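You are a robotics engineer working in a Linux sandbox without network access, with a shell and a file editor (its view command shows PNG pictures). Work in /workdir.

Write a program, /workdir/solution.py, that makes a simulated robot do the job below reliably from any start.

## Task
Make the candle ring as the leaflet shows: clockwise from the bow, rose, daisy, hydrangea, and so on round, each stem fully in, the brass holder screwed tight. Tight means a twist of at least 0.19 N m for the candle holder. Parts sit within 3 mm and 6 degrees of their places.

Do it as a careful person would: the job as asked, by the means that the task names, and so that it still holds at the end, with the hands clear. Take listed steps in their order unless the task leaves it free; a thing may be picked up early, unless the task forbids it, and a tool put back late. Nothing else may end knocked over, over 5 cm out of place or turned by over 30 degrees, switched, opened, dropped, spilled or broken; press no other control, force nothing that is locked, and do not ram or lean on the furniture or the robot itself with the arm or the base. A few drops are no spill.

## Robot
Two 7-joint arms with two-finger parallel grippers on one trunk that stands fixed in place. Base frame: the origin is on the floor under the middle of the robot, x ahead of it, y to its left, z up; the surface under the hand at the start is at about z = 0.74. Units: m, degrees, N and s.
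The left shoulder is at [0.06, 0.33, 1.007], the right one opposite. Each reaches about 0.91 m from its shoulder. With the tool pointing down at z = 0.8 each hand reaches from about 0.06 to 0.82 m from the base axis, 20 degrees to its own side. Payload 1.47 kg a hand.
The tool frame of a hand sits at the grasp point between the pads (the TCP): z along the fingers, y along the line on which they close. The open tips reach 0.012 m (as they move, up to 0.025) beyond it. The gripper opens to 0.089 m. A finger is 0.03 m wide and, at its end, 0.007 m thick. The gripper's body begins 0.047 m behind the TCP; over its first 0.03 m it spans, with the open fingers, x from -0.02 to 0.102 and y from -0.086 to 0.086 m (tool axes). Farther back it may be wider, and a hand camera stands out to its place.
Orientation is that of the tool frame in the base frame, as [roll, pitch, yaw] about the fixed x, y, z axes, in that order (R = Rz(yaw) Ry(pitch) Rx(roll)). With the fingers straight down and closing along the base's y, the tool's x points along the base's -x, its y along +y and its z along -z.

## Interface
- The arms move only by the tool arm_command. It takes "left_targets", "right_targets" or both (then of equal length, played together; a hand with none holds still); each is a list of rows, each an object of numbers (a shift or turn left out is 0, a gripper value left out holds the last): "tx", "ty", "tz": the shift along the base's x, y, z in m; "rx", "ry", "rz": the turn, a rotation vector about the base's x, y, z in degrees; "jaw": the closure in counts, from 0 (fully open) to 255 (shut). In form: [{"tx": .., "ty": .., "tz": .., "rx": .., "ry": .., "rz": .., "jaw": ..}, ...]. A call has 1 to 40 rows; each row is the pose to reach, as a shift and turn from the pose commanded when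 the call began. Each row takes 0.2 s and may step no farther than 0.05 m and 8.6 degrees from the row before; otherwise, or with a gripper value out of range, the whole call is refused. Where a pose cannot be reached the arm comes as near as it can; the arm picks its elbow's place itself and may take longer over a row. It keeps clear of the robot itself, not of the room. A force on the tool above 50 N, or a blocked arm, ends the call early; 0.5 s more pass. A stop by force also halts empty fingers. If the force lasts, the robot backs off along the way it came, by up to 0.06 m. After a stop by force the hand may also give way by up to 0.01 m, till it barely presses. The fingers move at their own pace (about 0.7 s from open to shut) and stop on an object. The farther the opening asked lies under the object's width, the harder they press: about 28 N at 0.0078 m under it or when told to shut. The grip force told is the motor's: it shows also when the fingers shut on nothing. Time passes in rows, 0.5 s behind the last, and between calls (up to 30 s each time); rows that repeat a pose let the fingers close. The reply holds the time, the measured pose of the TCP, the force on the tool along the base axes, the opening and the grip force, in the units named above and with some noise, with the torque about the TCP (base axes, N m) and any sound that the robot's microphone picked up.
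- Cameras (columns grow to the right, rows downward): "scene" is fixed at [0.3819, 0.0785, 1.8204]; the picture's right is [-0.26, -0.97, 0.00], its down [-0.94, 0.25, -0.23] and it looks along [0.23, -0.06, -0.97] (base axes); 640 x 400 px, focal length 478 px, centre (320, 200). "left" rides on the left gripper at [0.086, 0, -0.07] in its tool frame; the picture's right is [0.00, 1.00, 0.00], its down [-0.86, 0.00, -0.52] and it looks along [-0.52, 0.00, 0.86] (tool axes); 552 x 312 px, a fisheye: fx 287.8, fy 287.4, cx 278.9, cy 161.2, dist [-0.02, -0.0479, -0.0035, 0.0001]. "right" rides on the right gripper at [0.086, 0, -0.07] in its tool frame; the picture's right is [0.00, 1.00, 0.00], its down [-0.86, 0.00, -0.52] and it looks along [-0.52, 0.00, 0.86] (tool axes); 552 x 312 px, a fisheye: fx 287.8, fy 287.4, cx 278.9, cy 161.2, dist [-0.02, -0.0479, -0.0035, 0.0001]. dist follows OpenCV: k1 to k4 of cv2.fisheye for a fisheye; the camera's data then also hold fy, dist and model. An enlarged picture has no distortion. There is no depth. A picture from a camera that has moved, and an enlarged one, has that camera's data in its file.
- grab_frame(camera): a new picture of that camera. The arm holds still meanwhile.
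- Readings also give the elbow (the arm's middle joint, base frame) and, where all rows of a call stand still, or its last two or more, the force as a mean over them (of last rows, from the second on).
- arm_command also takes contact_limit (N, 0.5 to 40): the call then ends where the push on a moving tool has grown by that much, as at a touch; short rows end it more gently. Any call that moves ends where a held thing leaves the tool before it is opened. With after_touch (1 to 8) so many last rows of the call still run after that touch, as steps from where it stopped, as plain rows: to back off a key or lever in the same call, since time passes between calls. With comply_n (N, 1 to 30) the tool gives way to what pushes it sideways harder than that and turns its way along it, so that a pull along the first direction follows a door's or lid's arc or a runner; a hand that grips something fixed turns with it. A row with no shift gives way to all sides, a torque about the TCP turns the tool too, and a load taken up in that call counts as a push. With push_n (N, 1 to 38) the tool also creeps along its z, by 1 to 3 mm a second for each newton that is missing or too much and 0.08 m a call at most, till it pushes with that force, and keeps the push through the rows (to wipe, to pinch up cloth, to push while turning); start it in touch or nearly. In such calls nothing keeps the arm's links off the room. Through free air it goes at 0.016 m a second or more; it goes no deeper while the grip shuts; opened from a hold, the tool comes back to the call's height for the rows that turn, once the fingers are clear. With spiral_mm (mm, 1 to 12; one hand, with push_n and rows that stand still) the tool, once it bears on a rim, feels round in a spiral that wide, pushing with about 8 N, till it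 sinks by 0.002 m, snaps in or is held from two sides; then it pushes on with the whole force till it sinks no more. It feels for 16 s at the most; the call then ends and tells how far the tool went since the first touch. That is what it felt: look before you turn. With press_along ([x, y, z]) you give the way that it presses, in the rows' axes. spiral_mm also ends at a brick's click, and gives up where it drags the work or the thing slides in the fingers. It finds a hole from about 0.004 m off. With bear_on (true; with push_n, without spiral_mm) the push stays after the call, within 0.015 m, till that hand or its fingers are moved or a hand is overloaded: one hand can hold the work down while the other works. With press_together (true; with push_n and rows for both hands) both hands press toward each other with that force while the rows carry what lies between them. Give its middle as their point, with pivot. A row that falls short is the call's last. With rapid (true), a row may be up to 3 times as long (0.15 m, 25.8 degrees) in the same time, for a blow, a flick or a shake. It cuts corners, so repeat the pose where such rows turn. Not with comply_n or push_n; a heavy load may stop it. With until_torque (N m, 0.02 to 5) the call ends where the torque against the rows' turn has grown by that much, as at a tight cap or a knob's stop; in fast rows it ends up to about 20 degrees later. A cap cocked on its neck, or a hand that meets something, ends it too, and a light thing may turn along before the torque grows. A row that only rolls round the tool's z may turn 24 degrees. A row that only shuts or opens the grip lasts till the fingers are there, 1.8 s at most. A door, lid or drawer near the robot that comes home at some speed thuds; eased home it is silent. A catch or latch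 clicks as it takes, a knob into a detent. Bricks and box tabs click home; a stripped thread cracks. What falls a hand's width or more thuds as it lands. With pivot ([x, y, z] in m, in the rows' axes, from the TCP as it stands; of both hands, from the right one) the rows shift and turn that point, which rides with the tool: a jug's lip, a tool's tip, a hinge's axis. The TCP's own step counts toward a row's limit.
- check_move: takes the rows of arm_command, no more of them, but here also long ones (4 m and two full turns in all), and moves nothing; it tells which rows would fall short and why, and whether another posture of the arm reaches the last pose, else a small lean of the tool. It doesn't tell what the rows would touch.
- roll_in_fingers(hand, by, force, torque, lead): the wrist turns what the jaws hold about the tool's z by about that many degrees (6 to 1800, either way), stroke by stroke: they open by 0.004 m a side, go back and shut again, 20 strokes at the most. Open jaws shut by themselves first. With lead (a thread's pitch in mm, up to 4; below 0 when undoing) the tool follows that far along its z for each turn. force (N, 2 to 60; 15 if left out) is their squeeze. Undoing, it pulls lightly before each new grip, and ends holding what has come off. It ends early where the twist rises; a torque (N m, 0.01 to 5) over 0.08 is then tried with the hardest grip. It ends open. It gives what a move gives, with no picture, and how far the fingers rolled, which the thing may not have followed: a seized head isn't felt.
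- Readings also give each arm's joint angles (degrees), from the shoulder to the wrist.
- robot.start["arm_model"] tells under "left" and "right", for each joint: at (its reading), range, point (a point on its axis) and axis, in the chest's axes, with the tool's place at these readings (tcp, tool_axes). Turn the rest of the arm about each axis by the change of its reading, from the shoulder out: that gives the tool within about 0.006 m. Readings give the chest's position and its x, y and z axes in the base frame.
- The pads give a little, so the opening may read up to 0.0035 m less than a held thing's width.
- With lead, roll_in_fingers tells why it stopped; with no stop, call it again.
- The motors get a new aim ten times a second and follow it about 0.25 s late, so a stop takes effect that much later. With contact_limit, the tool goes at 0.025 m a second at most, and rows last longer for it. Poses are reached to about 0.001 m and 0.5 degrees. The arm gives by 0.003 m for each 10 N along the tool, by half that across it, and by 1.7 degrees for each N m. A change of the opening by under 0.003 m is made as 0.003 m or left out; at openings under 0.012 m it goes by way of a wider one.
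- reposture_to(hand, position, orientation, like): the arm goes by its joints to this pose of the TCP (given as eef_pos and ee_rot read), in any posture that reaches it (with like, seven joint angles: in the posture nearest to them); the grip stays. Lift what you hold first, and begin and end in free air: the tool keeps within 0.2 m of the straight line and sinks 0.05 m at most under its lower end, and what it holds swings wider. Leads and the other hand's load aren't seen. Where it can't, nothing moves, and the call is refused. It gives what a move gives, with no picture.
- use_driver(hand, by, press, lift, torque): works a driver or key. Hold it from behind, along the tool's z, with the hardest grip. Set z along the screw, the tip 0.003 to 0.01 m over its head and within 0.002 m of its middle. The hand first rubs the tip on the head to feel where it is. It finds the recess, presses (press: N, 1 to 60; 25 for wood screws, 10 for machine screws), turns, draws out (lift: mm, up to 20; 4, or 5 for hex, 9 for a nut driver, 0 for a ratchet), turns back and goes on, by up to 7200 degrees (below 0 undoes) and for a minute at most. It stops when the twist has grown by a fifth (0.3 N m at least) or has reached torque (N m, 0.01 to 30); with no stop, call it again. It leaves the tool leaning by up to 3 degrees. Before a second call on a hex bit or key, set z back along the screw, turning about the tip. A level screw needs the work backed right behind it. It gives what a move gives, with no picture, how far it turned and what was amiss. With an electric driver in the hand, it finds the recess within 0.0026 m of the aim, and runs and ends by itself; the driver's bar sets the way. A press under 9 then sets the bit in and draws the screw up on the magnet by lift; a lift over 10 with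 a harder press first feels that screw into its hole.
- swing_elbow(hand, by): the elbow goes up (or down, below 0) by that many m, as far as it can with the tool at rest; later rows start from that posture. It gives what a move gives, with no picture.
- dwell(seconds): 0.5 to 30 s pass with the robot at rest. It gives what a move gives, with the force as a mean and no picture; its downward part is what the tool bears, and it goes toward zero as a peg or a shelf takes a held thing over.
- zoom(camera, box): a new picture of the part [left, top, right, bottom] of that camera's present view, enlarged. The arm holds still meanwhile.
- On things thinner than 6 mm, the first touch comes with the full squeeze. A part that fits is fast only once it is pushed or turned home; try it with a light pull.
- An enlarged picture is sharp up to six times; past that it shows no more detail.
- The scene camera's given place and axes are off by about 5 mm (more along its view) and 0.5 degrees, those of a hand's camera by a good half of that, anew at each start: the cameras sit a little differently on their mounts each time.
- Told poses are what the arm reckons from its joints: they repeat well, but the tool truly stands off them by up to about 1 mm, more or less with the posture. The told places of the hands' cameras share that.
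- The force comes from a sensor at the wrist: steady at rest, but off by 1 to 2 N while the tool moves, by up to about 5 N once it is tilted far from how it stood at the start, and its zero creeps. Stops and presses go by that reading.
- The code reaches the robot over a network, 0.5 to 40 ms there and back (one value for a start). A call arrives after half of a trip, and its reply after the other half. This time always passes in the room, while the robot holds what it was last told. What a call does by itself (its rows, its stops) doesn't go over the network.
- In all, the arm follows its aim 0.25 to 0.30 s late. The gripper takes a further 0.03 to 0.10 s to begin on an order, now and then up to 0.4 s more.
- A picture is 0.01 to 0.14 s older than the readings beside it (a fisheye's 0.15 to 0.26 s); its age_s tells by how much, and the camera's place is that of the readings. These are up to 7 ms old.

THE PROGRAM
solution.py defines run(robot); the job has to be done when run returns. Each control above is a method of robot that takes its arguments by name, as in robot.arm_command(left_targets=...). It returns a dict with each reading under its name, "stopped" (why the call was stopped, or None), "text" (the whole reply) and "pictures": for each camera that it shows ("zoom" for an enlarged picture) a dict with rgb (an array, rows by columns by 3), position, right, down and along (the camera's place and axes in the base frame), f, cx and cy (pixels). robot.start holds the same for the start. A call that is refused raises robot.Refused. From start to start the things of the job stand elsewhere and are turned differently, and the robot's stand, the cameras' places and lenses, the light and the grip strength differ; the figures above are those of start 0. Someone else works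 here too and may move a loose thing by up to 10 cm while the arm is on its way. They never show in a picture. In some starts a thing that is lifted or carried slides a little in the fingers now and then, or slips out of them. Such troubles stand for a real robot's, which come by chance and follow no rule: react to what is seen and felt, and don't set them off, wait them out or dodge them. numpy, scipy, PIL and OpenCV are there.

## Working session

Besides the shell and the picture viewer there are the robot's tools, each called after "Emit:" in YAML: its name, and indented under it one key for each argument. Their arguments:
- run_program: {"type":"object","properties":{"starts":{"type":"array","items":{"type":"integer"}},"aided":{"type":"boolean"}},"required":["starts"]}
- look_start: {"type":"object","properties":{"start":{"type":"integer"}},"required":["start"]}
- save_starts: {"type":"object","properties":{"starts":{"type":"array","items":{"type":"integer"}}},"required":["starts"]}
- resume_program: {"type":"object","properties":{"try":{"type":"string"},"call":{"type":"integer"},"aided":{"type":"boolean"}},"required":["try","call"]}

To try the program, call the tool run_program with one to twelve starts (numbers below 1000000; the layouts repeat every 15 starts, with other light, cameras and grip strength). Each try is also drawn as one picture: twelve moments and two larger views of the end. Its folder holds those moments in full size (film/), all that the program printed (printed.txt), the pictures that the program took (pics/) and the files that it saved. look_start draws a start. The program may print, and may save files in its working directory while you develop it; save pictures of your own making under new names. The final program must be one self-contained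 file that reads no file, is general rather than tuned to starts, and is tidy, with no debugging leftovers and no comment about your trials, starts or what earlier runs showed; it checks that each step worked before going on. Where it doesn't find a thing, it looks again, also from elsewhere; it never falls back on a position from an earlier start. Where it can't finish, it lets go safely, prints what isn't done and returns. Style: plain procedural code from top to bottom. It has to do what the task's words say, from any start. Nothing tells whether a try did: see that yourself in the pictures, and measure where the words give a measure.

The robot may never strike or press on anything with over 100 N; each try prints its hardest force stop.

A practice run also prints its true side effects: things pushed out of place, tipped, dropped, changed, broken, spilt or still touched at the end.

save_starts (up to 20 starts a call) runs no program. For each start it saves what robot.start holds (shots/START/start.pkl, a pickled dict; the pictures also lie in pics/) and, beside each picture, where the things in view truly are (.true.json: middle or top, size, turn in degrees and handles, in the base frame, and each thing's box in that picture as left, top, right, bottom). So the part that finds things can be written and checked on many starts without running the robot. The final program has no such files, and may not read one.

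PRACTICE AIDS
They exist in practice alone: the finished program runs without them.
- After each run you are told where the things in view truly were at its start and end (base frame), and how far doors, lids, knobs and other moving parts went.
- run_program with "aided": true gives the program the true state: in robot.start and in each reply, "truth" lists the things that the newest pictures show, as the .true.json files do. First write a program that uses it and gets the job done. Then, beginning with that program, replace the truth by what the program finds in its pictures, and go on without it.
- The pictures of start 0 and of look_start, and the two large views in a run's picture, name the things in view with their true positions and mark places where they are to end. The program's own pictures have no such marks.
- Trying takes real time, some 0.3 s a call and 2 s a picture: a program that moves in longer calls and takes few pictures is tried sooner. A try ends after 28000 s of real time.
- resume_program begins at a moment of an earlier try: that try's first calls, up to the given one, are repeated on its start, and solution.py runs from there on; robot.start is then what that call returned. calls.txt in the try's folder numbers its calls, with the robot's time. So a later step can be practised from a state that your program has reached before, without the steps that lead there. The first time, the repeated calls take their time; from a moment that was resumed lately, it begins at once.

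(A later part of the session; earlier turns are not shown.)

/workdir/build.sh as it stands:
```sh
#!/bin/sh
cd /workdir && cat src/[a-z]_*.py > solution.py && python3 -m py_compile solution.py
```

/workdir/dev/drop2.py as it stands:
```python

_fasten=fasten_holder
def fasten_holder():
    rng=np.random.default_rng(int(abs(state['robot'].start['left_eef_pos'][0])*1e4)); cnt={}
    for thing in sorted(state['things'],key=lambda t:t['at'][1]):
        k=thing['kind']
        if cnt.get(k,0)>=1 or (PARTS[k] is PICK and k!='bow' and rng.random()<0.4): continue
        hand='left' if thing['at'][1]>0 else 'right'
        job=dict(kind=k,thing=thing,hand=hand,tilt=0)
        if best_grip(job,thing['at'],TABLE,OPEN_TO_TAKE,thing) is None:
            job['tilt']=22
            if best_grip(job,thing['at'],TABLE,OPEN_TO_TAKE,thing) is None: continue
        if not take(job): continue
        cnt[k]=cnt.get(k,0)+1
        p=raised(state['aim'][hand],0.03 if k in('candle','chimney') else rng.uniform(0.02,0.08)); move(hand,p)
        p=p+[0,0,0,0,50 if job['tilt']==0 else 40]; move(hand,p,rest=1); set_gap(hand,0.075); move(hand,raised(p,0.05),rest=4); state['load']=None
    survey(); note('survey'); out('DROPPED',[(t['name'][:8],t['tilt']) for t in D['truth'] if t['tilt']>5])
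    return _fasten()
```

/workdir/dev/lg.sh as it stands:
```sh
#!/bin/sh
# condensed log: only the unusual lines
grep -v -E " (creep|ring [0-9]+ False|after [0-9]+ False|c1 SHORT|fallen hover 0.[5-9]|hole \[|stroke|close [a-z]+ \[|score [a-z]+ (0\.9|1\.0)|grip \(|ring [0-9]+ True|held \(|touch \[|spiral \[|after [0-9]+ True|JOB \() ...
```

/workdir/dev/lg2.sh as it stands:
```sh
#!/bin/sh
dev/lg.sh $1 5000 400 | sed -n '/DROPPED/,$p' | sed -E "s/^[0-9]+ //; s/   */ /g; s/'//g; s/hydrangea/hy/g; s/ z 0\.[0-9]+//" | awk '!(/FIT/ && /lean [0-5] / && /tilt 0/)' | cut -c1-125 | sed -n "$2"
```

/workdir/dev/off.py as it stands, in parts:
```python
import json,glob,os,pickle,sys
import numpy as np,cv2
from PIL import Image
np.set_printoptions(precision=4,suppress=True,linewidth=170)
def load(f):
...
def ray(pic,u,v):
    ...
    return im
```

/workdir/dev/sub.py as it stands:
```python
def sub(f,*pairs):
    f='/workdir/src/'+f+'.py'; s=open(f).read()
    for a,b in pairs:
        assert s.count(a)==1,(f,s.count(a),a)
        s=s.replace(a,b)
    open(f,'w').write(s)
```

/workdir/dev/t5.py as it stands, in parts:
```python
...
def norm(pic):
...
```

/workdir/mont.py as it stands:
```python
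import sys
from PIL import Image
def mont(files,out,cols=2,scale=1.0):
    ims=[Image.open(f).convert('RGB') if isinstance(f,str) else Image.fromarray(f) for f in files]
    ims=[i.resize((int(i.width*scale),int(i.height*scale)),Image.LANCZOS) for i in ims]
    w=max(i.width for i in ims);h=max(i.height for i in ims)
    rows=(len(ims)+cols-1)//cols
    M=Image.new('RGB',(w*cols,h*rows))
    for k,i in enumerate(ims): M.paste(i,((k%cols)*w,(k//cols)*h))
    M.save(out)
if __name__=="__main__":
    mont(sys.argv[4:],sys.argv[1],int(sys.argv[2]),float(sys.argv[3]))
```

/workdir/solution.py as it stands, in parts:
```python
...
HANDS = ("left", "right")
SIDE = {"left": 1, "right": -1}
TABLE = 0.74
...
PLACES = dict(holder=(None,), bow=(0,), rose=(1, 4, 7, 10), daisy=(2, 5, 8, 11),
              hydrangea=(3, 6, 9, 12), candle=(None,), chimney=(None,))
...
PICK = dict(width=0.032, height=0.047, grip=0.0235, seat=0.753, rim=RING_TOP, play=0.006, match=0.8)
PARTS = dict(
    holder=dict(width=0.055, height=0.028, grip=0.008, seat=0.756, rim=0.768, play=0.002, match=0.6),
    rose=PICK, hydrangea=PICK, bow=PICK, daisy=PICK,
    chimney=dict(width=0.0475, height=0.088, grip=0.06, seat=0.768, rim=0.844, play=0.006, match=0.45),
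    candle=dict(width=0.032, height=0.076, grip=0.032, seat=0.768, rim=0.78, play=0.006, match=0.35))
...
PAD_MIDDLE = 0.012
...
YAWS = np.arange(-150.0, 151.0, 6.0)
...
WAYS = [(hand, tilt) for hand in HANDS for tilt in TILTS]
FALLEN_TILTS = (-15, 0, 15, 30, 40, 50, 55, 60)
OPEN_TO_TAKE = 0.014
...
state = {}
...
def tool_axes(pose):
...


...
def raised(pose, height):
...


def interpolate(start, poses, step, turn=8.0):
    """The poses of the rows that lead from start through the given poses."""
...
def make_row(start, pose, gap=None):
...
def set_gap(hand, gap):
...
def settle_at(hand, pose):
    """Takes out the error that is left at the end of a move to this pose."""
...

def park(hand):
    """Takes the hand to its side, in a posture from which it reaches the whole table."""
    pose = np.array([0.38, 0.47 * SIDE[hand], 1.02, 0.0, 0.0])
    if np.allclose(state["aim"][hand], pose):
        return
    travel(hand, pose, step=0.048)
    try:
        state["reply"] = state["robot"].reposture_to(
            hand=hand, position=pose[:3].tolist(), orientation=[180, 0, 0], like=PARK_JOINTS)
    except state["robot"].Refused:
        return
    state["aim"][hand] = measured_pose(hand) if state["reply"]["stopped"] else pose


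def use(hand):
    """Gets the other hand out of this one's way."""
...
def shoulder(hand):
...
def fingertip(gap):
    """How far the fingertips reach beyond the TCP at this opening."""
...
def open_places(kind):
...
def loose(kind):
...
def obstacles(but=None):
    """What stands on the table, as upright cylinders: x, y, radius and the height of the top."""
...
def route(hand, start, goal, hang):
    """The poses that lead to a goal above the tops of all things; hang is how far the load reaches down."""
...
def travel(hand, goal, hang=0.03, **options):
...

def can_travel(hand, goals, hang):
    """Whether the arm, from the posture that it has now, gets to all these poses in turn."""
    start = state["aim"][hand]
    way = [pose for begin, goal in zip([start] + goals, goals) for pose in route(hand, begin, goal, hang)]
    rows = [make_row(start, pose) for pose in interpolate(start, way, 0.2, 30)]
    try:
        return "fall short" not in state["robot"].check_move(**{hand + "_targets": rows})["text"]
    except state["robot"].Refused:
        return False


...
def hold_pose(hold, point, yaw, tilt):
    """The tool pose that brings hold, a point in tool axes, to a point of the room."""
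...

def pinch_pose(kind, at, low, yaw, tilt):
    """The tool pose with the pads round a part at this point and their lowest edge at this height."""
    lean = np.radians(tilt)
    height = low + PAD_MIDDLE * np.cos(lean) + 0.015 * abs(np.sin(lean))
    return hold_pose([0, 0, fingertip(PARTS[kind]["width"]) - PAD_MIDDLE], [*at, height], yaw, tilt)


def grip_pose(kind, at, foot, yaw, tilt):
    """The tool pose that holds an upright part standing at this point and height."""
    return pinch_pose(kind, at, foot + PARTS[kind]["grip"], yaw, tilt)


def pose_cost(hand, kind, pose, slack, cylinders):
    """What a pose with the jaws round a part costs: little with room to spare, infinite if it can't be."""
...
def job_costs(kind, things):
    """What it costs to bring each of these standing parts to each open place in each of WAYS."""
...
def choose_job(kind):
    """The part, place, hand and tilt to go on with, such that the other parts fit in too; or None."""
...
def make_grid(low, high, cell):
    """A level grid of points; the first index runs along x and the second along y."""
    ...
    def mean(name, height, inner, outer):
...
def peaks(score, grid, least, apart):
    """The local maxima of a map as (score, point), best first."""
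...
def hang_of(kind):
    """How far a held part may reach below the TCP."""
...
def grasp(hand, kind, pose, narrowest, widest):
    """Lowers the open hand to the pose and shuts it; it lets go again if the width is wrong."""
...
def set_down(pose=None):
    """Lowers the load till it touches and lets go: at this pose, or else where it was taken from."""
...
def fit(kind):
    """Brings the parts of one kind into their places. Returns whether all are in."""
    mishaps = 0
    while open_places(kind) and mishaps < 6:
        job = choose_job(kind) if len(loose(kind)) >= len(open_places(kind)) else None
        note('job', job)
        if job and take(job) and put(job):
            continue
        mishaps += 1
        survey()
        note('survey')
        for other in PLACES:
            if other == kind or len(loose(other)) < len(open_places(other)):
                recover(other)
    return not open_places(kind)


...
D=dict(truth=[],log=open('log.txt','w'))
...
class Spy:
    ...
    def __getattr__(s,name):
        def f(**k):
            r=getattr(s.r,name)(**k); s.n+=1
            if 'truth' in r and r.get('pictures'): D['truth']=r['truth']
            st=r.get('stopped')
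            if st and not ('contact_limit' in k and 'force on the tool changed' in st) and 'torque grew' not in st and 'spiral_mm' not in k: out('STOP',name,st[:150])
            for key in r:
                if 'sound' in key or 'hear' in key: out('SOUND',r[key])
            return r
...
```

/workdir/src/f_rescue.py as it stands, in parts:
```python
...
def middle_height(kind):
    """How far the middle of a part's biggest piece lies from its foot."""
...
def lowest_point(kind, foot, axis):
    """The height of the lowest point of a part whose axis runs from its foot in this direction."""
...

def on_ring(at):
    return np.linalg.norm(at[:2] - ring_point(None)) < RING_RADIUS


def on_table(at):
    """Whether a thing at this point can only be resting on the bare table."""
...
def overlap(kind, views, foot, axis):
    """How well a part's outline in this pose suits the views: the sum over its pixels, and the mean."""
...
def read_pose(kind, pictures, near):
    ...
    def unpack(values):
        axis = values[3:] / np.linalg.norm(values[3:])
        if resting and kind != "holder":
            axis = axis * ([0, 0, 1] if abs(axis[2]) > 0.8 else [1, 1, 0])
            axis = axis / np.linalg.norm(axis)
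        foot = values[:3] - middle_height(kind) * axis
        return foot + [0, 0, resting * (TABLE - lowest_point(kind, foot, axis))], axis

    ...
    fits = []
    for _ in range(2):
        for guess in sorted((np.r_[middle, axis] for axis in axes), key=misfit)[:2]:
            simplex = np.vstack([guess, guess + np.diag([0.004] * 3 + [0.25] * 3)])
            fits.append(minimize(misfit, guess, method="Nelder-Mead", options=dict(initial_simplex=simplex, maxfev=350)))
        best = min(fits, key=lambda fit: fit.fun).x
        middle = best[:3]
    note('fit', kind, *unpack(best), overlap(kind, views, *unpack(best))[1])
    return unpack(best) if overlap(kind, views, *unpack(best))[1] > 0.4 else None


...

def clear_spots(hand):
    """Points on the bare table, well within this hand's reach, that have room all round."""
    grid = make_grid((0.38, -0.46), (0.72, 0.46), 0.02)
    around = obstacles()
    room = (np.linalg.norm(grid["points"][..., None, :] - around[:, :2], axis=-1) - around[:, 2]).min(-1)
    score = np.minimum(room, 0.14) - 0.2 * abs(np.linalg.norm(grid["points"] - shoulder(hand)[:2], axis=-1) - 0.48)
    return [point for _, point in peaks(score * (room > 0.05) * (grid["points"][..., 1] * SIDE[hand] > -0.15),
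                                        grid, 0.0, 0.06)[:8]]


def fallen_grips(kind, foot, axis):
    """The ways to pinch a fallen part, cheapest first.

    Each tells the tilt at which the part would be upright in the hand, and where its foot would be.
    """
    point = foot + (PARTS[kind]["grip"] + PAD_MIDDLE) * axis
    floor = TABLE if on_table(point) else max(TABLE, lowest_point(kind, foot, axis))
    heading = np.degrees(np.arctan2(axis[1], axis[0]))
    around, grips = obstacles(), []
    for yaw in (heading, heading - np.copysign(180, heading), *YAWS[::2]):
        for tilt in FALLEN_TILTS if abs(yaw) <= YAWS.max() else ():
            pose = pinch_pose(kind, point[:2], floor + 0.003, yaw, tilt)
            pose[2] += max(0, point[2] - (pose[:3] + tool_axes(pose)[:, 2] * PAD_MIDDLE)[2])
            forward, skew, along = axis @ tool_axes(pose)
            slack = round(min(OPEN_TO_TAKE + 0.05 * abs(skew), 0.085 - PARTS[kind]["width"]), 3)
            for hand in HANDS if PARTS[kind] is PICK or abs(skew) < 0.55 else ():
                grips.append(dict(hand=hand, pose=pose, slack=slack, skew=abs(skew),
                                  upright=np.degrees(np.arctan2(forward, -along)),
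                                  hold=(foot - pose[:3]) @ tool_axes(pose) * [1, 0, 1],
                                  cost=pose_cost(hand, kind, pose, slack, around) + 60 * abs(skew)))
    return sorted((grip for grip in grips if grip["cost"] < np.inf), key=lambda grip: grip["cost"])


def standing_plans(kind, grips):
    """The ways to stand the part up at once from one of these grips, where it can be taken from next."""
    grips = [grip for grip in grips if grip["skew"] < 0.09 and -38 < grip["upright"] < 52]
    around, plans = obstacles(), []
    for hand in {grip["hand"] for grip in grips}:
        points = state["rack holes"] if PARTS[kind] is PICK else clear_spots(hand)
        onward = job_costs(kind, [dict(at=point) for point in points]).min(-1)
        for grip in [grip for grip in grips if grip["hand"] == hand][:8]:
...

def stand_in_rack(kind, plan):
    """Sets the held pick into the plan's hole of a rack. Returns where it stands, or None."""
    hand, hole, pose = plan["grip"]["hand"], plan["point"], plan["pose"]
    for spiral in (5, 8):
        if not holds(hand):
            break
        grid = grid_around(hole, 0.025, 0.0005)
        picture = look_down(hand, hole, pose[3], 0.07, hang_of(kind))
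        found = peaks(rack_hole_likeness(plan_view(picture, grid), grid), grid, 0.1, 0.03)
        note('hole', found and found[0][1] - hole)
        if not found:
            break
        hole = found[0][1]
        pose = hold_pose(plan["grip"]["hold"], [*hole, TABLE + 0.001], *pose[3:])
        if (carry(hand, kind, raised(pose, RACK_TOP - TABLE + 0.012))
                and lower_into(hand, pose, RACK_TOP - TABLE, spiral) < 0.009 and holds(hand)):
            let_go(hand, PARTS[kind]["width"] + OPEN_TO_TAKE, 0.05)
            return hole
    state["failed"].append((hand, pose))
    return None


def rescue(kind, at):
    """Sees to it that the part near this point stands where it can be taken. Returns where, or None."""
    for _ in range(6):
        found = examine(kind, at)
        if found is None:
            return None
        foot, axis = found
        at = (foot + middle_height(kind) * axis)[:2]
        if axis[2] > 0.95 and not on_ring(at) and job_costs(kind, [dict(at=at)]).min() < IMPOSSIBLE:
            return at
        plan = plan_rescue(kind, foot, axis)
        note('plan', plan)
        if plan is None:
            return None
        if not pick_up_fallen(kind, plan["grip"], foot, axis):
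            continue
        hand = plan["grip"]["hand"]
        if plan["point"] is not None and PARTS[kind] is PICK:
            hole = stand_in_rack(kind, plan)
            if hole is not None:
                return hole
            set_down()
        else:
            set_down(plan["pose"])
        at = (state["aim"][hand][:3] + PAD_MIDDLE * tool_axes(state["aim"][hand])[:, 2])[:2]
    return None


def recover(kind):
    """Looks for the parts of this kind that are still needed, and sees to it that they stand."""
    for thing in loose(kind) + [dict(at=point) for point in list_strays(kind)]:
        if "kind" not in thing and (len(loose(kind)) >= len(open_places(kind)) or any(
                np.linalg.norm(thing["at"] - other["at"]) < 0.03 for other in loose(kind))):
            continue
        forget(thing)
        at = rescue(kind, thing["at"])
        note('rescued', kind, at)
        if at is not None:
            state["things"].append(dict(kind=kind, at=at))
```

Emit:
run_program:
  starts: [50]

```text
start 50: the program ran to its end; ended at 28 s after 120 calls; force stops 0; side effects: none; picture: runs/025_start50/film.png
truly, at the start (base frame, m): moss ring base middle [0.693, 0.077, 0.756], turned -93.0 degrees; daisy pick middle [0.617, 0.34, 0.763], turned 90.0 degrees; rose pick middle [0.44, 0.249, 0.763], turned -22.0 degrees; hydrangea pick middle [0.52, 0.179, 0.763], turned -90.0 degrees; bow pick middle [0.549, 0.356, 0.763], turned 91.0 degrees; rose pick middle [0.669, 0.5, 0.763], turned -66.0 degrees; daisy pick middle [0.815, 0.345, 0.763], turned 150.0 degrees; hydrangea pick middle [0.732, 0.305, 0.764], turned -92.0 degrees; rose pick middle [0.411, -0.046, 0.763], turned -135.0 degrees; hydrangea pick middle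 [0.496, -0.038, 0.763], turned 6.0 degrees; daisy pick middle [0.581, -0.345, 0.763], turned 37.0 degrees; daisy pick middle [0.533, -0.101, 0.763], turned -78.0 degrees; hydrangea pick middle [0.603, -0.124, 0.763], turned 10.0 degrees; rose pick middle [0.535, -0.229, 0.763], turned 107.0 degrees; battery candle middle [0.576, 0.282, 0.778], turned 54.0 degrees; candle chimney middle [0.454, -0.177, 0.784], turned 19.0 degrees
truly, at the end (base frame, m): moss ring base middle [0.693, 0.077, 0.756], turned -93.0 degrees; daisy pick middle [0.617, 0.34, 0.763], turned 90.0 degrees; rose pick middle [0.44, 0.249, 0.763], turned -22.0 degrees; hydrangea pick middle [0.52, 0.179, 0.763], turned -90.0 degrees; bow pick middle [0.549, 0.356, 0.763], turned 91.0 degrees; rose pick middle [0.669, 0.5, 0.763], turned -66.0 degrees; daisy pick middle [0.815, 0.345, 0.763], turned 150.0 degrees; hydrangea pick middle [0.732, 0.305, 0.764], turned -92.0 degrees; rose pick middle [0.411, -0.046, 0.763], turned -135.0 degrees; hydrangea pick middle [0.496, -0.038, 0.763], turned 6.0 degrees; daisy pick middle [0.581, -0.345, 0.763], turned 37.0 degrees; daisy pick middle [0.533, -0.101, 0.763], turned -78.0 degrees; hydrangea pick middle [0.603, -0.124, 0.763], turned 10.0 degrees; rose pick middle [0.535, -0.229, 0.763], turned 107.0 degrees; battery candle middle [0.576, 0.282, 0.778], turned 54.0 degrees; candle chimney middle [0.454, -0.177, 0.784], turned 19.0 degrees
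True
look (641 -208 895 y-30 t31) [5.7, 17.5, 11.9, 114.5, -47.9, 35.5, 83.3] []
True ['(641 -207 898 y-30 t31)', '(672 -227 898 y-30 t-18)', '(672 -227 820 y-30 t-18)']
None
goal (673 -228 820 y-30 t-18) [-5.9, 54.4, 20.8, 61.3, -5.7, 80.8, 40.1] []
None
goal (672 -227 820 y-30 t-18) [-6.0, 54.3, 20.8, 61.6, -5.7, 80.7, 40.2] []
0.5 -0.3 [(-30, '+++++++++', '+++++++++'), (-15, '+++++++++', '+++++++++'), (62, '+++++++++', '-++++++++')]
0.6 -0.25 [(-30, '+++++++++', '+++++++++'), (-15, '+++++++++', '+++++++++'), (62, '+++++++++', '-++++++++')]
0.68 -0.23 [(-30, '+++----++', '+++----++'), (-15, '+++++++++', '+++++++++'), (62, '-+++++++-', '-+++++++-')]
0.75 -0.3 [(-30, '++-----++', '++-----++'), (-15, '++-----++', '++-----++'), (62, '--++++++-', '--+++++--')]
The candle ring is made.
cpu 1 fitted 0
```

```bash
cd /workdir && grep -A12 "#403 c1560" runs/024_start53/log.txt | cut -c1-140 | head -8; python3 dev/rec.py 024_start53 4 0.7 393 394 402 404
```

```text
2328 #403 c1560   FIT chimney [428.4 -232.1 763.7] lean 90 head 54 q 0.98 [0.4 -0.5 -0.3] tilt 90 z 0.764
2332 #403 c1564   PLAN ('left', '(475 -168 773 y-126 t40)', 'up -50 sk 0.00 c 10', 'lay', '(513 458 773 y18 t40)')
2339 #404 c1567   fallen hover 0.97
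2354 #404 c1575 SOUND thud, thud
2361 #407 c1581   RESCUED chimney None
2371 #410 c1590   RESCUED chimney None
2381 #413 c1599   FIT chimney [655.1 659.4 632.4] lean 113 head 10 q 0.72 [-326.1 1138.1 591.1] tilt 90 z 0.024
2386 #413 c1601   PLAN None
```

View /workdir/pics/a.png

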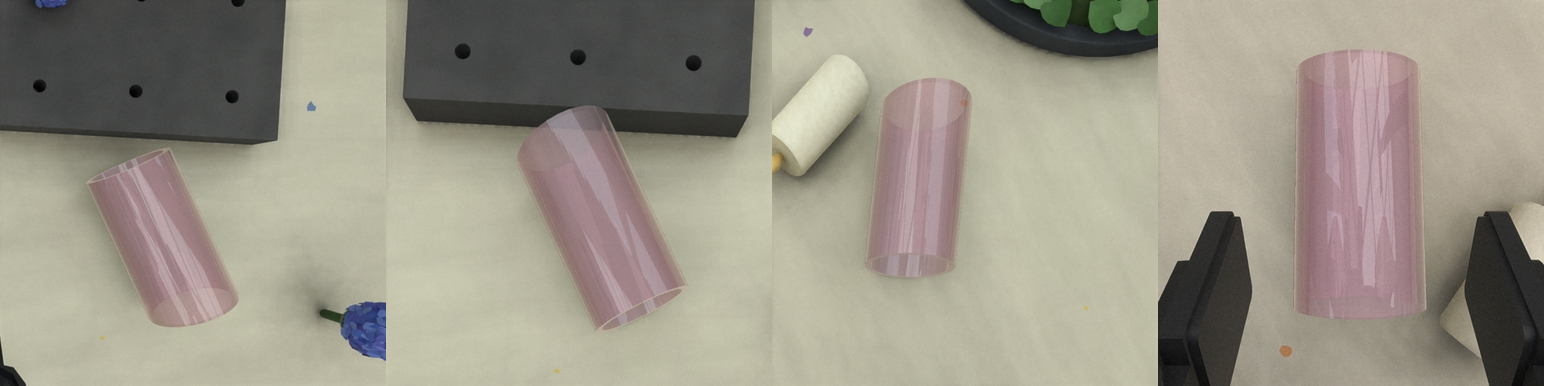

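```bash
cd /workdir && python3 - <<'E'
import sys; sys.path.insert(0,'dev')
from sub import sub
sub('a_head',('FALLEN_TILTS = (-15,','FALLEN_TILTS = (-30, -15,'))
sub('b_move',('''def can_travel(hand, goals, hang):
    """Whether the arm, from the posture that it has now, gets to all these poses in turn."""
    start = state["aim"][hand]
    way = [pose for begin, goal in zip([start] + goals, goals) for pose in route(hand, begin, goal, hang)]
    rows = [make_row(start, pose) for pose in interpolate(start, way, 0.2, 30)]
''','''def can_travel(hand, goal, hang):
    """Whether the arm gets to this pose from the posture that it has now."""
    start = state["aim"][hand]
    rows = [make_row(start, pose) for pose in interpolate(start, route(hand, start, goal, hang), 0.1, 15)]
'''),
('''def park(hand):
    """Takes the hand to its side, in a posture from which it reaches the whole table."""''','''def park(hand, hang=0.03):
    """Takes the hand to its side, in a posture from which it reaches the whole table."""'''),
('travel(hand, pose, step=0.048)','travel(hand, pose, hang, step=0.03 if state["load"] else 0.048)'),
('''def grip_pose(kind, at, foot, yaw, tilt):
    """The tool pose that holds an upright part standing at this point and height."""
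    return pinch_pose(kind, at, foot + PARTS[kind]["grip"], yaw, tilt)
''','''def grip_pose(kind, at, foot, yaw, tilt):
    """The tool pose that holds an upright part standing at this point and height."""
    return pinch_pose(kind, [*at, foot + PARTS[kind]["grip"] + pad_extent(tilt)], yaw, tilt)
'''),
('''def pinch_pose(kind, at, low, yaw, tilt):
    """The tool pose with the pads round a part at this point and their lowest edge at this height."""
    lean = np.radians(tilt)
    height = low + PAD_MIDDLE * np.cos(lean) + 0.015 * abs(np.sin(lean))
    return hold_pose([0, 0, fingertip(PARTS[kind]["width"]) - PAD_MIDDLE], [*at, height], yaw, tilt)
''','''def pad_extent(angle):
    """How far the pads reach from their middle in a direction at this angle to the fingers."""
    return PAD_MIDDLE * abs(np.cos(np.radians(angle))) + 0.015 * abs(np.sin(np.radians(angle)))


def pinch_pose(kind, point, yaw, tilt):
    """The tool pose with the middle of the pads at this point, when they are shut on a part."""
    return hold_pose([0, 0, fingertip(PARTS[kind]["width"]) - PAD_MIDDLE], point, yaw, tilt)
'''))
s=open('/workdir/src/f_rescue.py').read()
s=s.replace('''        if resting and kind != "holder":
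            axis = axis * ([0, 0, 1] if abs(axis[2]) > 0.8 else [1, 1, 0])
            axis = axis / np.linalg.norm(axis)
''','''        if resting and kind != "holder":
            axis = levelled(axis, 0.8, 0.8)
''').replace('''    return unpack(best) if overlap(kind, views, *unpack(best))[1] > 0.4 else None
''','''    foot, axis = unpack(best)
    if overlap(kind, views, foot, axis)[1] < 0.4:
        return None
    middle, axis = foot + middle_height(kind) * axis, levelled(axis, 0.125, 0.99)
    return middle - middle_height(kind) * axis, axis
''').replace('''def on_ring(at):''','''def levelled(axis, flat, steep):
    """The axis, made level or plumb where its upward part is below flat or above steep."""
    axis = axis * [abs(axis[2]) < steep, abs(axis[2]) < steep, abs(axis[2]) >= flat]
    return axis / np.linalg.norm(axis)


def on_ring(at):''')
a=s.index('def clear_spots'); b=s.index('def stand_in_rack')
s=s[:a]+'''def clear_spots(hand):
    """Points on the bare table, away from its edges and well within this hand's reach, with room all round."""
    grid = make_grid((0.38, -0.4), (0.72, 0.4), 0.02)
    points, around = grid["points"], obstacles()
    room = (np.linalg.norm(points[..., None, :] - around[:, :2], axis=-1) - around[:, 2]).min(-1)
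    score = np.minimum(room, 0.12) - 0.2 * abs(np.linalg.norm(points - shoulder(hand)[:2], axis=-1) - 0.48)
    return [point for _, point in peaks(score * (room > 0.05) * (points[..., 1] * SIDE[hand] > -0.15), grid, 0, 0.06)[:8]]


def low_pinch(kind, point, floor, yaw, tilt):
    """The pose that pinches a part at this point, or as little higher as keeps the pads off the floor."""
    return pinch_pose(kind, [*point[:2], max(point[2], floor + 0.003 + pad_extent(tilt))], yaw, tilt)


def fallen_grips(kind, foot, axis):
    """The ways to pinch a fallen part.

    Each tells the tilt at which the part would be upright in the hand, and where its foot would be.
    """
    floor = TABLE if on_table(foot + middle_height(kind) * axis) else max(TABLE, lowest_point(kind, foot, axis))
    heading = np.degrees(np.arctan2(axis[1], axis[0]))
    around, grips = obstacles(), []
    for yaw in (heading, heading - np.copysign(180, heading), *YAWS[::2]):
        for tilt in FALLEN_TILTS if abs(yaw) <= YAWS.max() else ():
            axes = tool_axes((0, 0, 0, yaw, tilt))
            forward, skew, along = axis @ axes
            upright = np.degrees(np.arctan2(forward, -along))
            pinch = PARTS[kind]["grip"] + (pad_extent(upright) if abs(upright) < 65 else PAD_MIDDLE)
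            pose = low_pinch(kind, foot + pinch * axis, floor, yaw, tilt)
            slack = round(min(OPEN_TO_TAKE + 0.05 * abs(skew), 0.085 - PARTS[kind]["width"]), 3)
            for hand in HANDS if PARTS[kind] is PICK or abs(skew) < 0.55 else ():
                grips.append(dict(hand=hand, pose=pose, slack=slack, skew=abs(skew), upright=upright,
                                  hold=(foot - pose[:3]) @ axes * [1, 0, 1],
                                  cost=pose_cost(hand, kind, pose, slack, around) + 60 * abs(skew)))
    return [grip for grip in grips if grip["cost"] < np.inf]


def standing_plans(kind, grips):
    """The ways to stand the part up at once from one of these grips, where it can be taken from next."""
    grips = [grip for grip in grips if grip["skew"] < 0.09 and -36 < grip["upright"] < 64]
    around, plans = obstacles(), []
    for hand in {grip["hand"] for grip in grips}:
        points = state["rack holes"] if PARTS[kind] is PICK else clear_spots(hand)
        onward = np.minimum(job_costs(kind, [dict(at=point) for point in points]).min(-1), 300).mean(-1)
        for grip in [grip for grip in grips if grip["hand"] == hand][:6]:
            for point, later in zip(points, onward):
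                poses = [hold_pose(grip["hold"], [*point, TABLE + 0.001], yaw, max(grip["upright"], -33))
                         for yaw in YAWS[::2]]
                costs = [pose_cost(hand, kind, pose, OPEN_TO_TAKE, around) for pose in poses]
                plans.append(dict(grip=grip, point=point, pose=poses[np.argmin(costs)],
                                  cost=grip["cost"] + min(costs) + later + 0.3 * abs(grip["upright"] - 10)))
    return plans


def laying_plans(kind, grips):
    """The ways to lay the part on a clear spot from one of these grips, so that it can be stood up next."""
    wanted = 66 if PARTS[kind] is PICK else 90
    options = []
    for grip in grips:
        leans = {tilt: (tilt - grip["upright"] + 180) % 360 - 180 for tilt in range(-30, 56, 5)}
        tilt = min(leans, key=lambda tilt: abs(abs(leans[tilt]) - wanted) + 10 * (leans[tilt] < 0))
        cost = grip["cost"] + abs(abs(leans[tilt]) - wanted) + 2 * max(0, abs(leans[tilt]) - 90)
        options.append((cost, grip, tilt, leans[tilt] > 0))
    around, plans = obstacles(), []
    for cost, grip, tilt, foot_ahead in sorted(options, key=lambda option: option[0])[:6]:
        hand = grip["hand"]
        for point in clear_spots(hand):
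            for yaw in YAWS[::4]:
                footward = yaw if foot_ahead else yaw - np.copysign(180, yaw)
                pose = low_pinch(kind, [*point, TABLE + PARTS[kind]["width"] / 2], TABLE + 0.001, yaw, tilt)
                onward = pose_cost(hand, kind, low_pinch(kind, [*point, 0], TABLE, footward, 60), 0.024, around)
                plans.append(dict(grip=grip, point=None, pose=pose,
                                  cost=cost + pose_cost(hand, kind, pose, OPEN_TO_TAKE, around) + min(onward, 150)))
    return plans


def plan_rescue(kind, foot, axis):
    """The cheapest plan that the arm can follow: to stand the part up, or else to lay it better; or None."""
    grips = fallen_grips(kind, foot, axis)
    if kind == "chimney":
        grips += fallen_grips(kind, foot + PARTS[kind]["height"] * axis, -axis)
    grips.sort(key=lambda grip: grip["cost"])
    for hand in HANDS if grips else ():
        park(hand)
    for make_plans in (standing_plans, laying_plans):
        for plan in sorted(make_plans(kind, grips), key=lambda plan: plan["cost"])[:30]:
            if plan["cost"] < np.inf and all(can_travel(plan["grip"]["hand"], pose, hang_of(kind))
                                             for pose in (plan["grip"]["pose"], plan["pose"])):
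                return plan
    return None


def pick_up_fallen(kind, grip):
    """Takes a fallen part in this grip. Returns whether the hand holds it."""
    hand, width = grip["hand"], PARTS[kind]["width"]
    use(hand)
    set_gap(hand, width + grip["slack"])
    above = raised(grip["pose"], 0.05)
    if travel(hand, above, rest=1):
        state["failed"].append((hand, grip["pose"]))
        return False
    settle_at(hand, above)
    if not grasp(hand, kind, grip["pose"], width / 2, width + grip["slack"] - 0.003):
        return False
    park(hand, hang_of(kind))
    return True


'''+s[b:]
s=s.replace('pick_up_fallen(kind, plan["grip"], foot, axis)','pick_up_fallen(kind, plan["grip"])')
s=s.replace('''            set_down(plan["pose"])
        at =''','''            set_down(plan["pose"])
            state["failed"].append((hand, plan["pose"]))
        at =''')
s=s.replace('''        if not pick_up_fallen(kind, plan["grip"]):
            continue
        hand = plan["grip"]["hand"]
''','''        if not pick_up_fallen(kind, plan["grip"]):
            continue
        hand = plan["grip"]["hand"]
''')
open('/workdir/src/f_rescue.py','w').write(s)
sub('g_run',('''        job = choose_job(kind) if len(loose(kind)) >= len(open_places(kind)) else None
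''','''        job = choose_job(kind) if loose(kind) else None
'''),('''        for other in PLACES:
            if other == kind or len(loose(other)) < len(open_places(other)):
                recover(other)
''','''        recover(kind)
'''),('mishaps < 6','mishaps < 5'))
sub('z_dev',('''            r=getattr(s.r,name)(**k); s.n+=1
''','''            if state and state['reply']['time_s']>D.get('cap',1800): raise RuntimeError('dev time cap')
            r=getattr(s.r,name)(**k); s.n+=1
'''))
E
./build.sh; cat dev/drop2.py >> solution.py; grep -n "pinch_pose" src/*.py | cut -c1-110
```

```text
src/b_move.py:254:def pinch_pose(kind, point, yaw, tilt):
src/b_move.py:261:    return pinch_pose(kind, [*at, foot + PARTS[kind]["grip"] + pad_extent(tilt)], yaw, tilt)
src/f_rescue.py:128:    return pinch_pose(kind, [*point[:2], max(point[2], floor + 0.003 + pad_extent(tilt))],
```

Emit:
run_program:
  starts: [51,52,53,54]
  aided: true

```text
start 51: the program ran to its end; ended at 1800 s after 1027 calls; force stops 0; side effects: none; picture: runs/026_start51/film.png
truly, at the start (base frame, m): moss ring base middle [0.666, 0.021, 0.756], turned -84.0 degrees; daisy pick middle [0.609, 0.367, 0.763], turned -178.0 degrees; rose pick middle [0.481, 0.107, 0.763], turned -102.0 degrees; hydrangea pick middle [0.556, 0.366, 0.763], turned 92.0 degrees; bow pick middle [0.842, 0.368, 0.763], turned 49.0 degrees; rose pick middle [0.595, 0.293, 0.763], turned 56.0 degrees; daisy pick middle [0.54, 0.223, 0.763], turned -77.0 degrees; hydrangea pick middle [0.495, 0.392, 0.763], turned 30.0 degrees; rose pick middle [0.428, -0.052, 0.763], turned 44.0 degrees; hydrangea pick middle [0.546, -0.23, 0.763], turned 85.0 degrees; daisy pick middle [0.491, 0.049,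 0.763], turned 156.0 degrees; daisy pick middle [0.778, -0.368, 0.763], turned 143.0 degrees; hydrangea pick middle [0.438, -0.263, 0.763], turned -89.0 degrees; rose pick middle [0.485, -0.172, 0.763], turned -56.0 degrees; battery candle middle [0.604, 0.214, 0.778], turned -123.0 degrees; candle chimney middle [0.583, -0.311, 0.784], turned -111.0 degrees
truly, at the end (base frame, m): moss ring base middle [0.665, 0.021, 0.756], turned -84.0 degrees; daisy pick middle [0.627, 0.37, 0.759], turned 59.0 degrees; rose pick middle [0.463, 0.08, 0.752], turned -87.0 degrees; hydrangea pick middle [0.556, 0.366, 0.763], turned 92.0 degrees; bow pick middle [0.853, 0.391, 0.755], turned 100.0 degrees; rose pick middle [0.595, 0.293, 0.763], turned 56.0 degrees; daisy pick middle [0.493, 0.092, 0.752], turned 63.0 degrees; hydrangea pick middle [0.495, 0.392, 0.763], turned 30.0 degrees; rose pick middle [0.428, -0.052, 0.763], turned 44.0 degrees; hydrangea pick middle [0.56, -0.229, 0.756], turned 103.0 degrees; daisy pick middle [0.491, 0.049, 0.763], turned 156.0 degrees; daisy pick middle [0.778, -0.368, 0.763], turned 143.0 degrees; hydrangea pick middle [0.438, -0.263, 0.763], turned -89.0 degrees; rose pick middle [0.499, -0.17, 0.756], turned -71.0 degrees; battery candle middle [0.576, 0.173, 0.756], turned 110.0 degrees; candle chimney middle [0.591, -0.337, 0.764], turned 118.0 degrees
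CRASH ntimeError('dev time cap')
                                                             ^^^^^^^^^^^^^^^^^^^^^^^^^^^^^^^^^^
RuntimeError: dev time cap

cpu 191 fitted 1

start 52: the program ran to its end; ended at 1803 s after 996 calls; force stops 0; side effects: none; picture: runs/026_start52/film.png
truly, at the start (base frame, m): moss ring base middle [0.682, -0.075, 0.756], turned -91.0 degrees; daisy pick middle [0.655, 0.284, 0.764], turned -90.0 degrees; rose pick middle [0.774, 0.116, 0.763], turned 168.0 degrees; hydrangea pick middle [0.607, 0.395, 0.763], turned -179.0 degrees; bow pick middle [0.693, 0.348, 0.763], turned -87.0 degrees; rose pick middle [0.562, 0.129, 0.763], turned -3.0 degrees; daisy pick middle [0.441, -0.039, 0.763], turned -115.0 degrees; hydrangea pick middle [0.851, 0.195, 0.763], turned 58.0 degrees; rose pick middle [0.493, -0.261, 0.763], turned -112.0 degrees; hydrangea pick middle [0.694, -0.313, 0.764], turned -86.0 degrees; daisy pick middle [0.405, -0.311, 0.763], turned 28.0 degrees; daisy pick middle [0.462, -0.145, 0.763], turned 45.0 degrees; hydrangea pick middle [0.829, -0.353, 0.763], turned -90.0 degrees; rose pick middle [0.53, -0.364, 0.763], turned 36.0 degrees; battery candle middle [0.577, 0.222, 0.778], turned 52.0 degrees; candle chimney middle [0.606, -0.347, 0.784], turned 150.0 degrees
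truly, at the end (base frame, m): moss ring base middle [0.681, -0.077, 0.756], turned -91.0 degrees; daisy pick middle [0.655, 0.284, 0.764], turned -90.0 degrees; rose pick middle [0.714, 0.005, 0.776], turned 164.0 degrees; hydrangea pick middle [0.607, 0.395, 0.763], turned -179.0 degrees; bow pick middle [0.594, -0.075, 0.776], turned -57.0 degrees; rose pick middle [0.604, -0.034, 0.776], turned -71.0 degrees; daisy pick middle [0.441, -0.039, 0.763], turned -115.0 degrees; hydrangea pick middle [0.851, 0.195, 0.763], turned 58.0 degrees; rose pick middle [0.542, -0.279, 0.755], turned -76.0 degrees; hydrangea pick middle [0.711, -0.296, 0.764], turned -93.0 degrees; daisy pick middle [0.383, -0.314, 0.763], turned 175.0 degrees; daisy pick middle [0.462, -0.145, 0.763], turned 45.0 degrees; hydrangea pick middle [0.805, -0.351, 0.763], turned -108.0 degrees; rose pick middle [0.554, -0.347, 0.755], turned 31.0 degrees; battery candle middle [0.573, 0.215, 0.756], turned 86.0 degrees; candle chimney middle [0.575, -0.188, 0.763], turned -93.0 degrees
CRASH ntimeError('dev time cap')
                                                             ^^^^^^^^^^^^^^^^^^^^^^^^^^^^^^^^^^
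RuntimeError: dev time cap

cpu 223 fitted 4

start 53: the program ran to its end; ended at 1504 s after 874 calls; force stops 0; side effects: none; picture: runs/026_start53/film.png
truly, at the start (base frame, m): moss ring base middle [0.66, -0.08, 0.756], turned -90.0 degrees; daisy pick middle [0.545, 0.264, 0.763], turned 12.0 degrees; rose pick middle [0.849, 0.173, 0.763], turned 66.0 degrees; hydrangea pick middle [0.5, 0.073, 0.763], turned 172.0 degrees; bow pick middle [0.65, 0.091, 0.764], turned -96.0 degrees; rose pick middle [0.444, 0.096, 0.763], turned 39.0 degrees; daisy pick middle [0.453, -0.032, 0.763], turned -176.0 degrees; hydrangea pick middle [0.845, 0.293, 0.763], turned 150.0 degrees; rose pick middle [0.493, -0.297, 0.763], turned -57.0 degrees; hydrangea pick middle [0.535, -0.444, 0.763], turned 149.0 degrees; daisy pick middle [0.803, -0.297, 0.763], turned 158.0 degrees; daisy pick middle [0.801, -0.429, 0.763], turned 58.0 degrees; hydrangea pick middle [0.501, -0.23, 0.763], turned 153.0 degrees; rose pick middle [0.506, -0.377, 0.763], turned 76.0 degrees; battery candle middle [0.449, -0.164, 0.778], turned 142.0 degrees; candle chimney middle [0.577, -0.245, 0.784], turned -86.0 degrees
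truly, at the end (base frame, m): moss ring base middle [0.659, -0.081, 0.756], turned -90.0 degrees; daisy pick middle [0.545, 0.264, 0.763], turned 12.0 degrees; rose pick middle [0.691, 0.001, 0.776], turned 47.0 degrees; hydrangea pick middle [0.5, 0.073, 0.763], turned 172.0 degrees; bow pick middle [0.571, -0.081, 0.776], turned -81.0 degrees; rose pick middle [0.582, -0.04, 0.776], turned -13.0 degrees; daisy pick middle [0.463, -0.028, 0.752], turned 151.0 degrees; hydrangea pick middle [0.845, 0.293, 0.763], turned 150.0 degrees; rose pick middle [0.677, -0.263, 0.764], turned 81.0 degrees; hydrangea pick middle [0.512, -0.437, 0.763], turned -22.0 degrees; daisy pick middle [0.803, -0.297, 0.763], turned 158.0 degrees; daisy pick middle [0.801, -0.429, 0.763], turned 58.0 degrees; hydrangea pick middle [0.5, -0.213, 0.752], turned -167.0 degrees; rose pick middle [0.649, -0.168, 0.776], turned 33.0 degrees; battery candle middle [0.425, -0.162, 0.756], turned 53.0 degrees; candle chimney middle [0.543, -0.239, 0.764], turned -67.0 degrees
Not done: not every rose is in its place, so the later steps are left out.
cpu 205 fitted 5

start 54: the program ran to its end; ended at 1806 s after 1028 calls; force stops 0; side effects: none; picture: runs/026_start54/film.png
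truly, at the start (base frame, m): moss ring base middle [0.685, -0.036, 0.756], turned -93.0 degrees; daisy pick middle [0.529, 0.291, 0.763], turned 24.0 degrees; rose pick middle [0.594, 0.132, 0.763], turned 128.0 degrees; hydrangea pick middle [0.667, 0.204, 0.764], turned -90.0 degrees; bow pick middle [0.419, 0.071, 0.763], turned -127.0 degrees; rose pick middle [0.812, 0.215, 0.763], turned -145.0 degrees; daisy pick middle [0.577, 0.431, 0.763], turned 179.0 degrees; hydrangea pick middle [0.723, 0.204, 0.764], turned -90.0 degrees; rose pick middle [0.834, -0.327, 0.763], turned -81.0 degrees; hydrangea pick middle [0.506, -0.07, 0.763], turned 36.0 degrees; daisy pick middle [0.587, -0.375, 0.763], turned -19.0 degrees; daisy pick middle [0.727, -0.439, 0.763], turned -37.0 degrees; hydrangea pick middle [0.808, -0.21, 0.763], turned -19.0 degrees; rose pick middle [0.432, -0.174, 0.763], turned -160.0 degrees; battery candle middle [0.461, 0.244, 0.778], turned 132.0 degrees; candle chimney middle [0.454, -0.351, 0.784], turned -177.0 degrees
truly, at the end (base frame, m): moss ring base middle [0.684, -0.037, 0.756], turned -94.0 degrees; daisy pick middle [0.639, 0.038, 0.776], turned 60.0 degrees; rose pick middle [0.609, 0.009, 0.776], turned 55.0 degrees; hydrangea pick middle [0.602, 0.205, 0.752], turned -74.0 degrees; bow pick middle [0.597, -0.031, 0.776], turned 104.0 degrees; rose pick middle [0.72, 0.042, 0.776], turned -161.0 degrees; daisy pick middle [0.754, 0.017, 0.776], turned 131.0 degrees; hydrangea pick middle [0.723, 0.204, 0.764], turned -90.0 degrees; rose pick middle [0.768, -0.063, 0.776], turned 32.0 degrees; hydrangea pick middle [0.506, -0.07, 0.763], turned 36.0 degrees; daisy pick middle [0.462, -0.198, 0.755], turned 132.0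 degrees; daisy pick middle [0.63, -0.106, 0.776], turned -30.0 degrees; hydrangea pick middle [0.808, -0.21, 0.763], turned -19.0 degrees; rose pick middle [0.667, -0.124, 0.776], turned -166.0 degrees; battery candle middle [0.447, 0.245, 0.756], turned 77.0 degrees; candle chimney middle [0.423, -0.366, 0.764], turned 75.0 degrees
CRASH ntimeError('dev time cap')
                                                             ^^^^^^^^^^^^^^^^^^^^^^^^^^^^^^^^^^
RuntimeError: dev time cap

cpu 246 fitted 9
```

```bash
cd /workdir; dev/lg2.sh 026_start51 '1,$p' | cut -c1-115| sed -n '1,22p'; echo; dev/lg2.sh 026_start54 '1,$p' | grep -v "RESCUED [a-z]* \[" | cut -c1-115| sed -n '1,32p'
```

```text
#39 c136 DROPPED [(daisy pi, 104), (rose pic, 64), (bow pick, 90), (daisy pi, 64), (hydrange, 90), (rose pic, 90), 
#48 c252 score bow 0.65469986
#56 c266 survey 12 ro ro ro ro hy hy hy hy bo da da da [666.1 21.6] 13
#59 c275 FIT bow [876.4 375.0 756.5] lean 88 head -171 q 0.80 [0.2 1.2 1.2] tilt 90
#59 c279 PLAN (left, (825 366 770 y9 t55), up -35 sk 0.00 c 17, stand, (674 303 794 y-66 t-33))
#60 c288 hole None
#63 c299 FIT bow [877.0 375.5 755.9] lean 87 head -171 q 0.79 [0.8 -0.1 1.2] tilt 90
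#63 c303 PLAN (left, (825 367 770 y9 t55), up -35 sk 0.00 c 17, stand, (673 321 794 y66 t-33))
#64 c312 hole None
#67 c323 FIT bow [877.0 376.5 755.3] lean 91 head -170 q 0.80 [0.9 1.4 -0.2] tilt 90
#67 c327 PLAN (left, (825 367 770 y10 t55), up -35 sk 0.00 c 17, stand, (672 243 794 y-78 t-33))
#68 c336 hole None
#71 c347 FIT bow [876.5 376.7 756.1] lean 94 head -171 q 0.80 [0.4 -0.1 -0.4] tilt 90
#71 c351 PLAN (left, (825 368 770 y9 t55), up -35 sk 0.00 c 17, stand, (676 355 794 y-66 t-33))
#72 c360 hole None
#75 c371 FIT bow [876.5 376.7 755.6] lean 90 head -170 q 0.79 [0.3 -0.3 0.6] tilt 90
#75 c375 PLAN (left, (825 368 770 y10 t55), up -35 sk 0.00 c 18, stand, (674 267 794 y66 t-33))
#76 c386 hole None
#79 c397 FIT bow [877.1 377.6 757.2] lean 92 head -170 q 0.72 [-0.1 1.5 1.3] tilt 90
#79 c401 PLAN (left, (825 369 770 y10 t55), up -35 sk 0.00 c 18, stand, (672 380 794 y78 t-33))
#80 c410 hole None
#80 c414 RESCUED bow None

#37 c136 DROPPED [(hydrange, 64), (bow pick, 90), (rose pic, 180), (daisy pi, 180), (battery , 90), (candle c, 90)]
#50 c169 survey 12 ro ro ro hy hy hy hy bo da da da ca [689.1 -33.7] 13
#53 c178 FIT holder [706.7 -31.1 791.8] lean 152 head -168 q 0.94 n/a
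#53 c182 PLAN (right, (691 -34 784 y12 t40), up -112 sk 0.00 c 11, lay, (543 -400 777 y-6 t-20))
#56 c200 FIT holder [495.8 -410.9 777.0] lean 155 head -13 q 0.67 n/a
#56 c204 PLAN (right, (509 -414 770 y-13 t-30), up 125 sk 0.00 c 10, lay, (523 -335 776 y-126 t35))
#59 c223 FIT holder [502.5 -364.9 740.1] lean 1 head -109 q 0.95 n/a
#68 c338 score bow 0.50856775
#76 c352 survey 13 ro ro ro hy hy hy hy bo da da da ch ca [685.4 -35.2] 13
#79 c361 FIT bow [449.0 50.2 753.9] lean 87 head 145 q 0.81 [0.8 0.7 -1.0] tilt 90
#79 c365 PLAN (right, (409 78 772 y145 t-30), up 60 sk 0.00 c 22, stand, (653 -265 790 y6 t60))
#96 c449 JOB None
#104 c463 survey 9 hy hy hy hy da da da ch ca [684.4 -36.2] 13
#107 c472 FIT rose [811.4 -315.2 784.0] lean 178 head 131 q 0.92 [-1.1 1.3 -2.5] tilt 180
#107 c476 PLAN (right, (802 -320 770 y30 t55), up -125 sk 0.00 c 46, lay, (383 -34 773 y66 t-30))
#110 c494 FIT rose [389.1 -18.0 756.5] lean 91 head -115 q 0.82 [-1.7 -1.3 -0.0] tilt 90
#110 c498 PLAN (right, (367 -66 768 y65 t60), up -30 sk 0.00 c 26, stand, (674 -308 794 y66 t-30))
#111 c508 hole None
#114 c519 FIT rose [386.9 -16.4 756.8] lean 98 head -111 q 0.78 [-1.6 -1.1 -1.2] tilt 90
#114 c523 PLAN (right, (373 -52 771 y69 t15), up -83 sk 0.00 c 3, lay, (523 -219 772 y18 t-15))
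#117 c540 FIT rose [544.2 -213.4 756.0] lean 91 head -163 q 0.82 [-3.3 -1.3 -0.6] tilt 90
#117 c544 PLAN (right, (494 -229 768 y17 t60), up -30 sk 0.00 c 25, stand, (673 -276 794 y-66 t-30))
#118 c552 hole None
#121 c563 FIT rose [544.1 -213.3 756.6] lean 93 head -163 q 0.81 [-3.4 -0.1 0.2] tilt 90
#121 c567 PLAN (right, (494 -228 768 y17 t60), up -30 sk 0.00 c 25, stand, (674 -221 794 y-66 t-30))
#122 c575 hole None
#125 c586 FIT rose [544.7 -212.0 756.1] lean 94 head -163 q 0.80 [-2.7 0.1 -0.6] tilt 90
#125 c590 PLAN (right, (495 -227 768 y17 t60), up -30 sk 0.00 c 26, stand, (722 -305 794 y90 t-30))
#126 c598 hole None
#126 c602 RESCUED rose None
#126 c602 JOB None
#134 c616 survey 10 ro hy hy hy hy da da da ch ca [684.3 -36.1] 13
```

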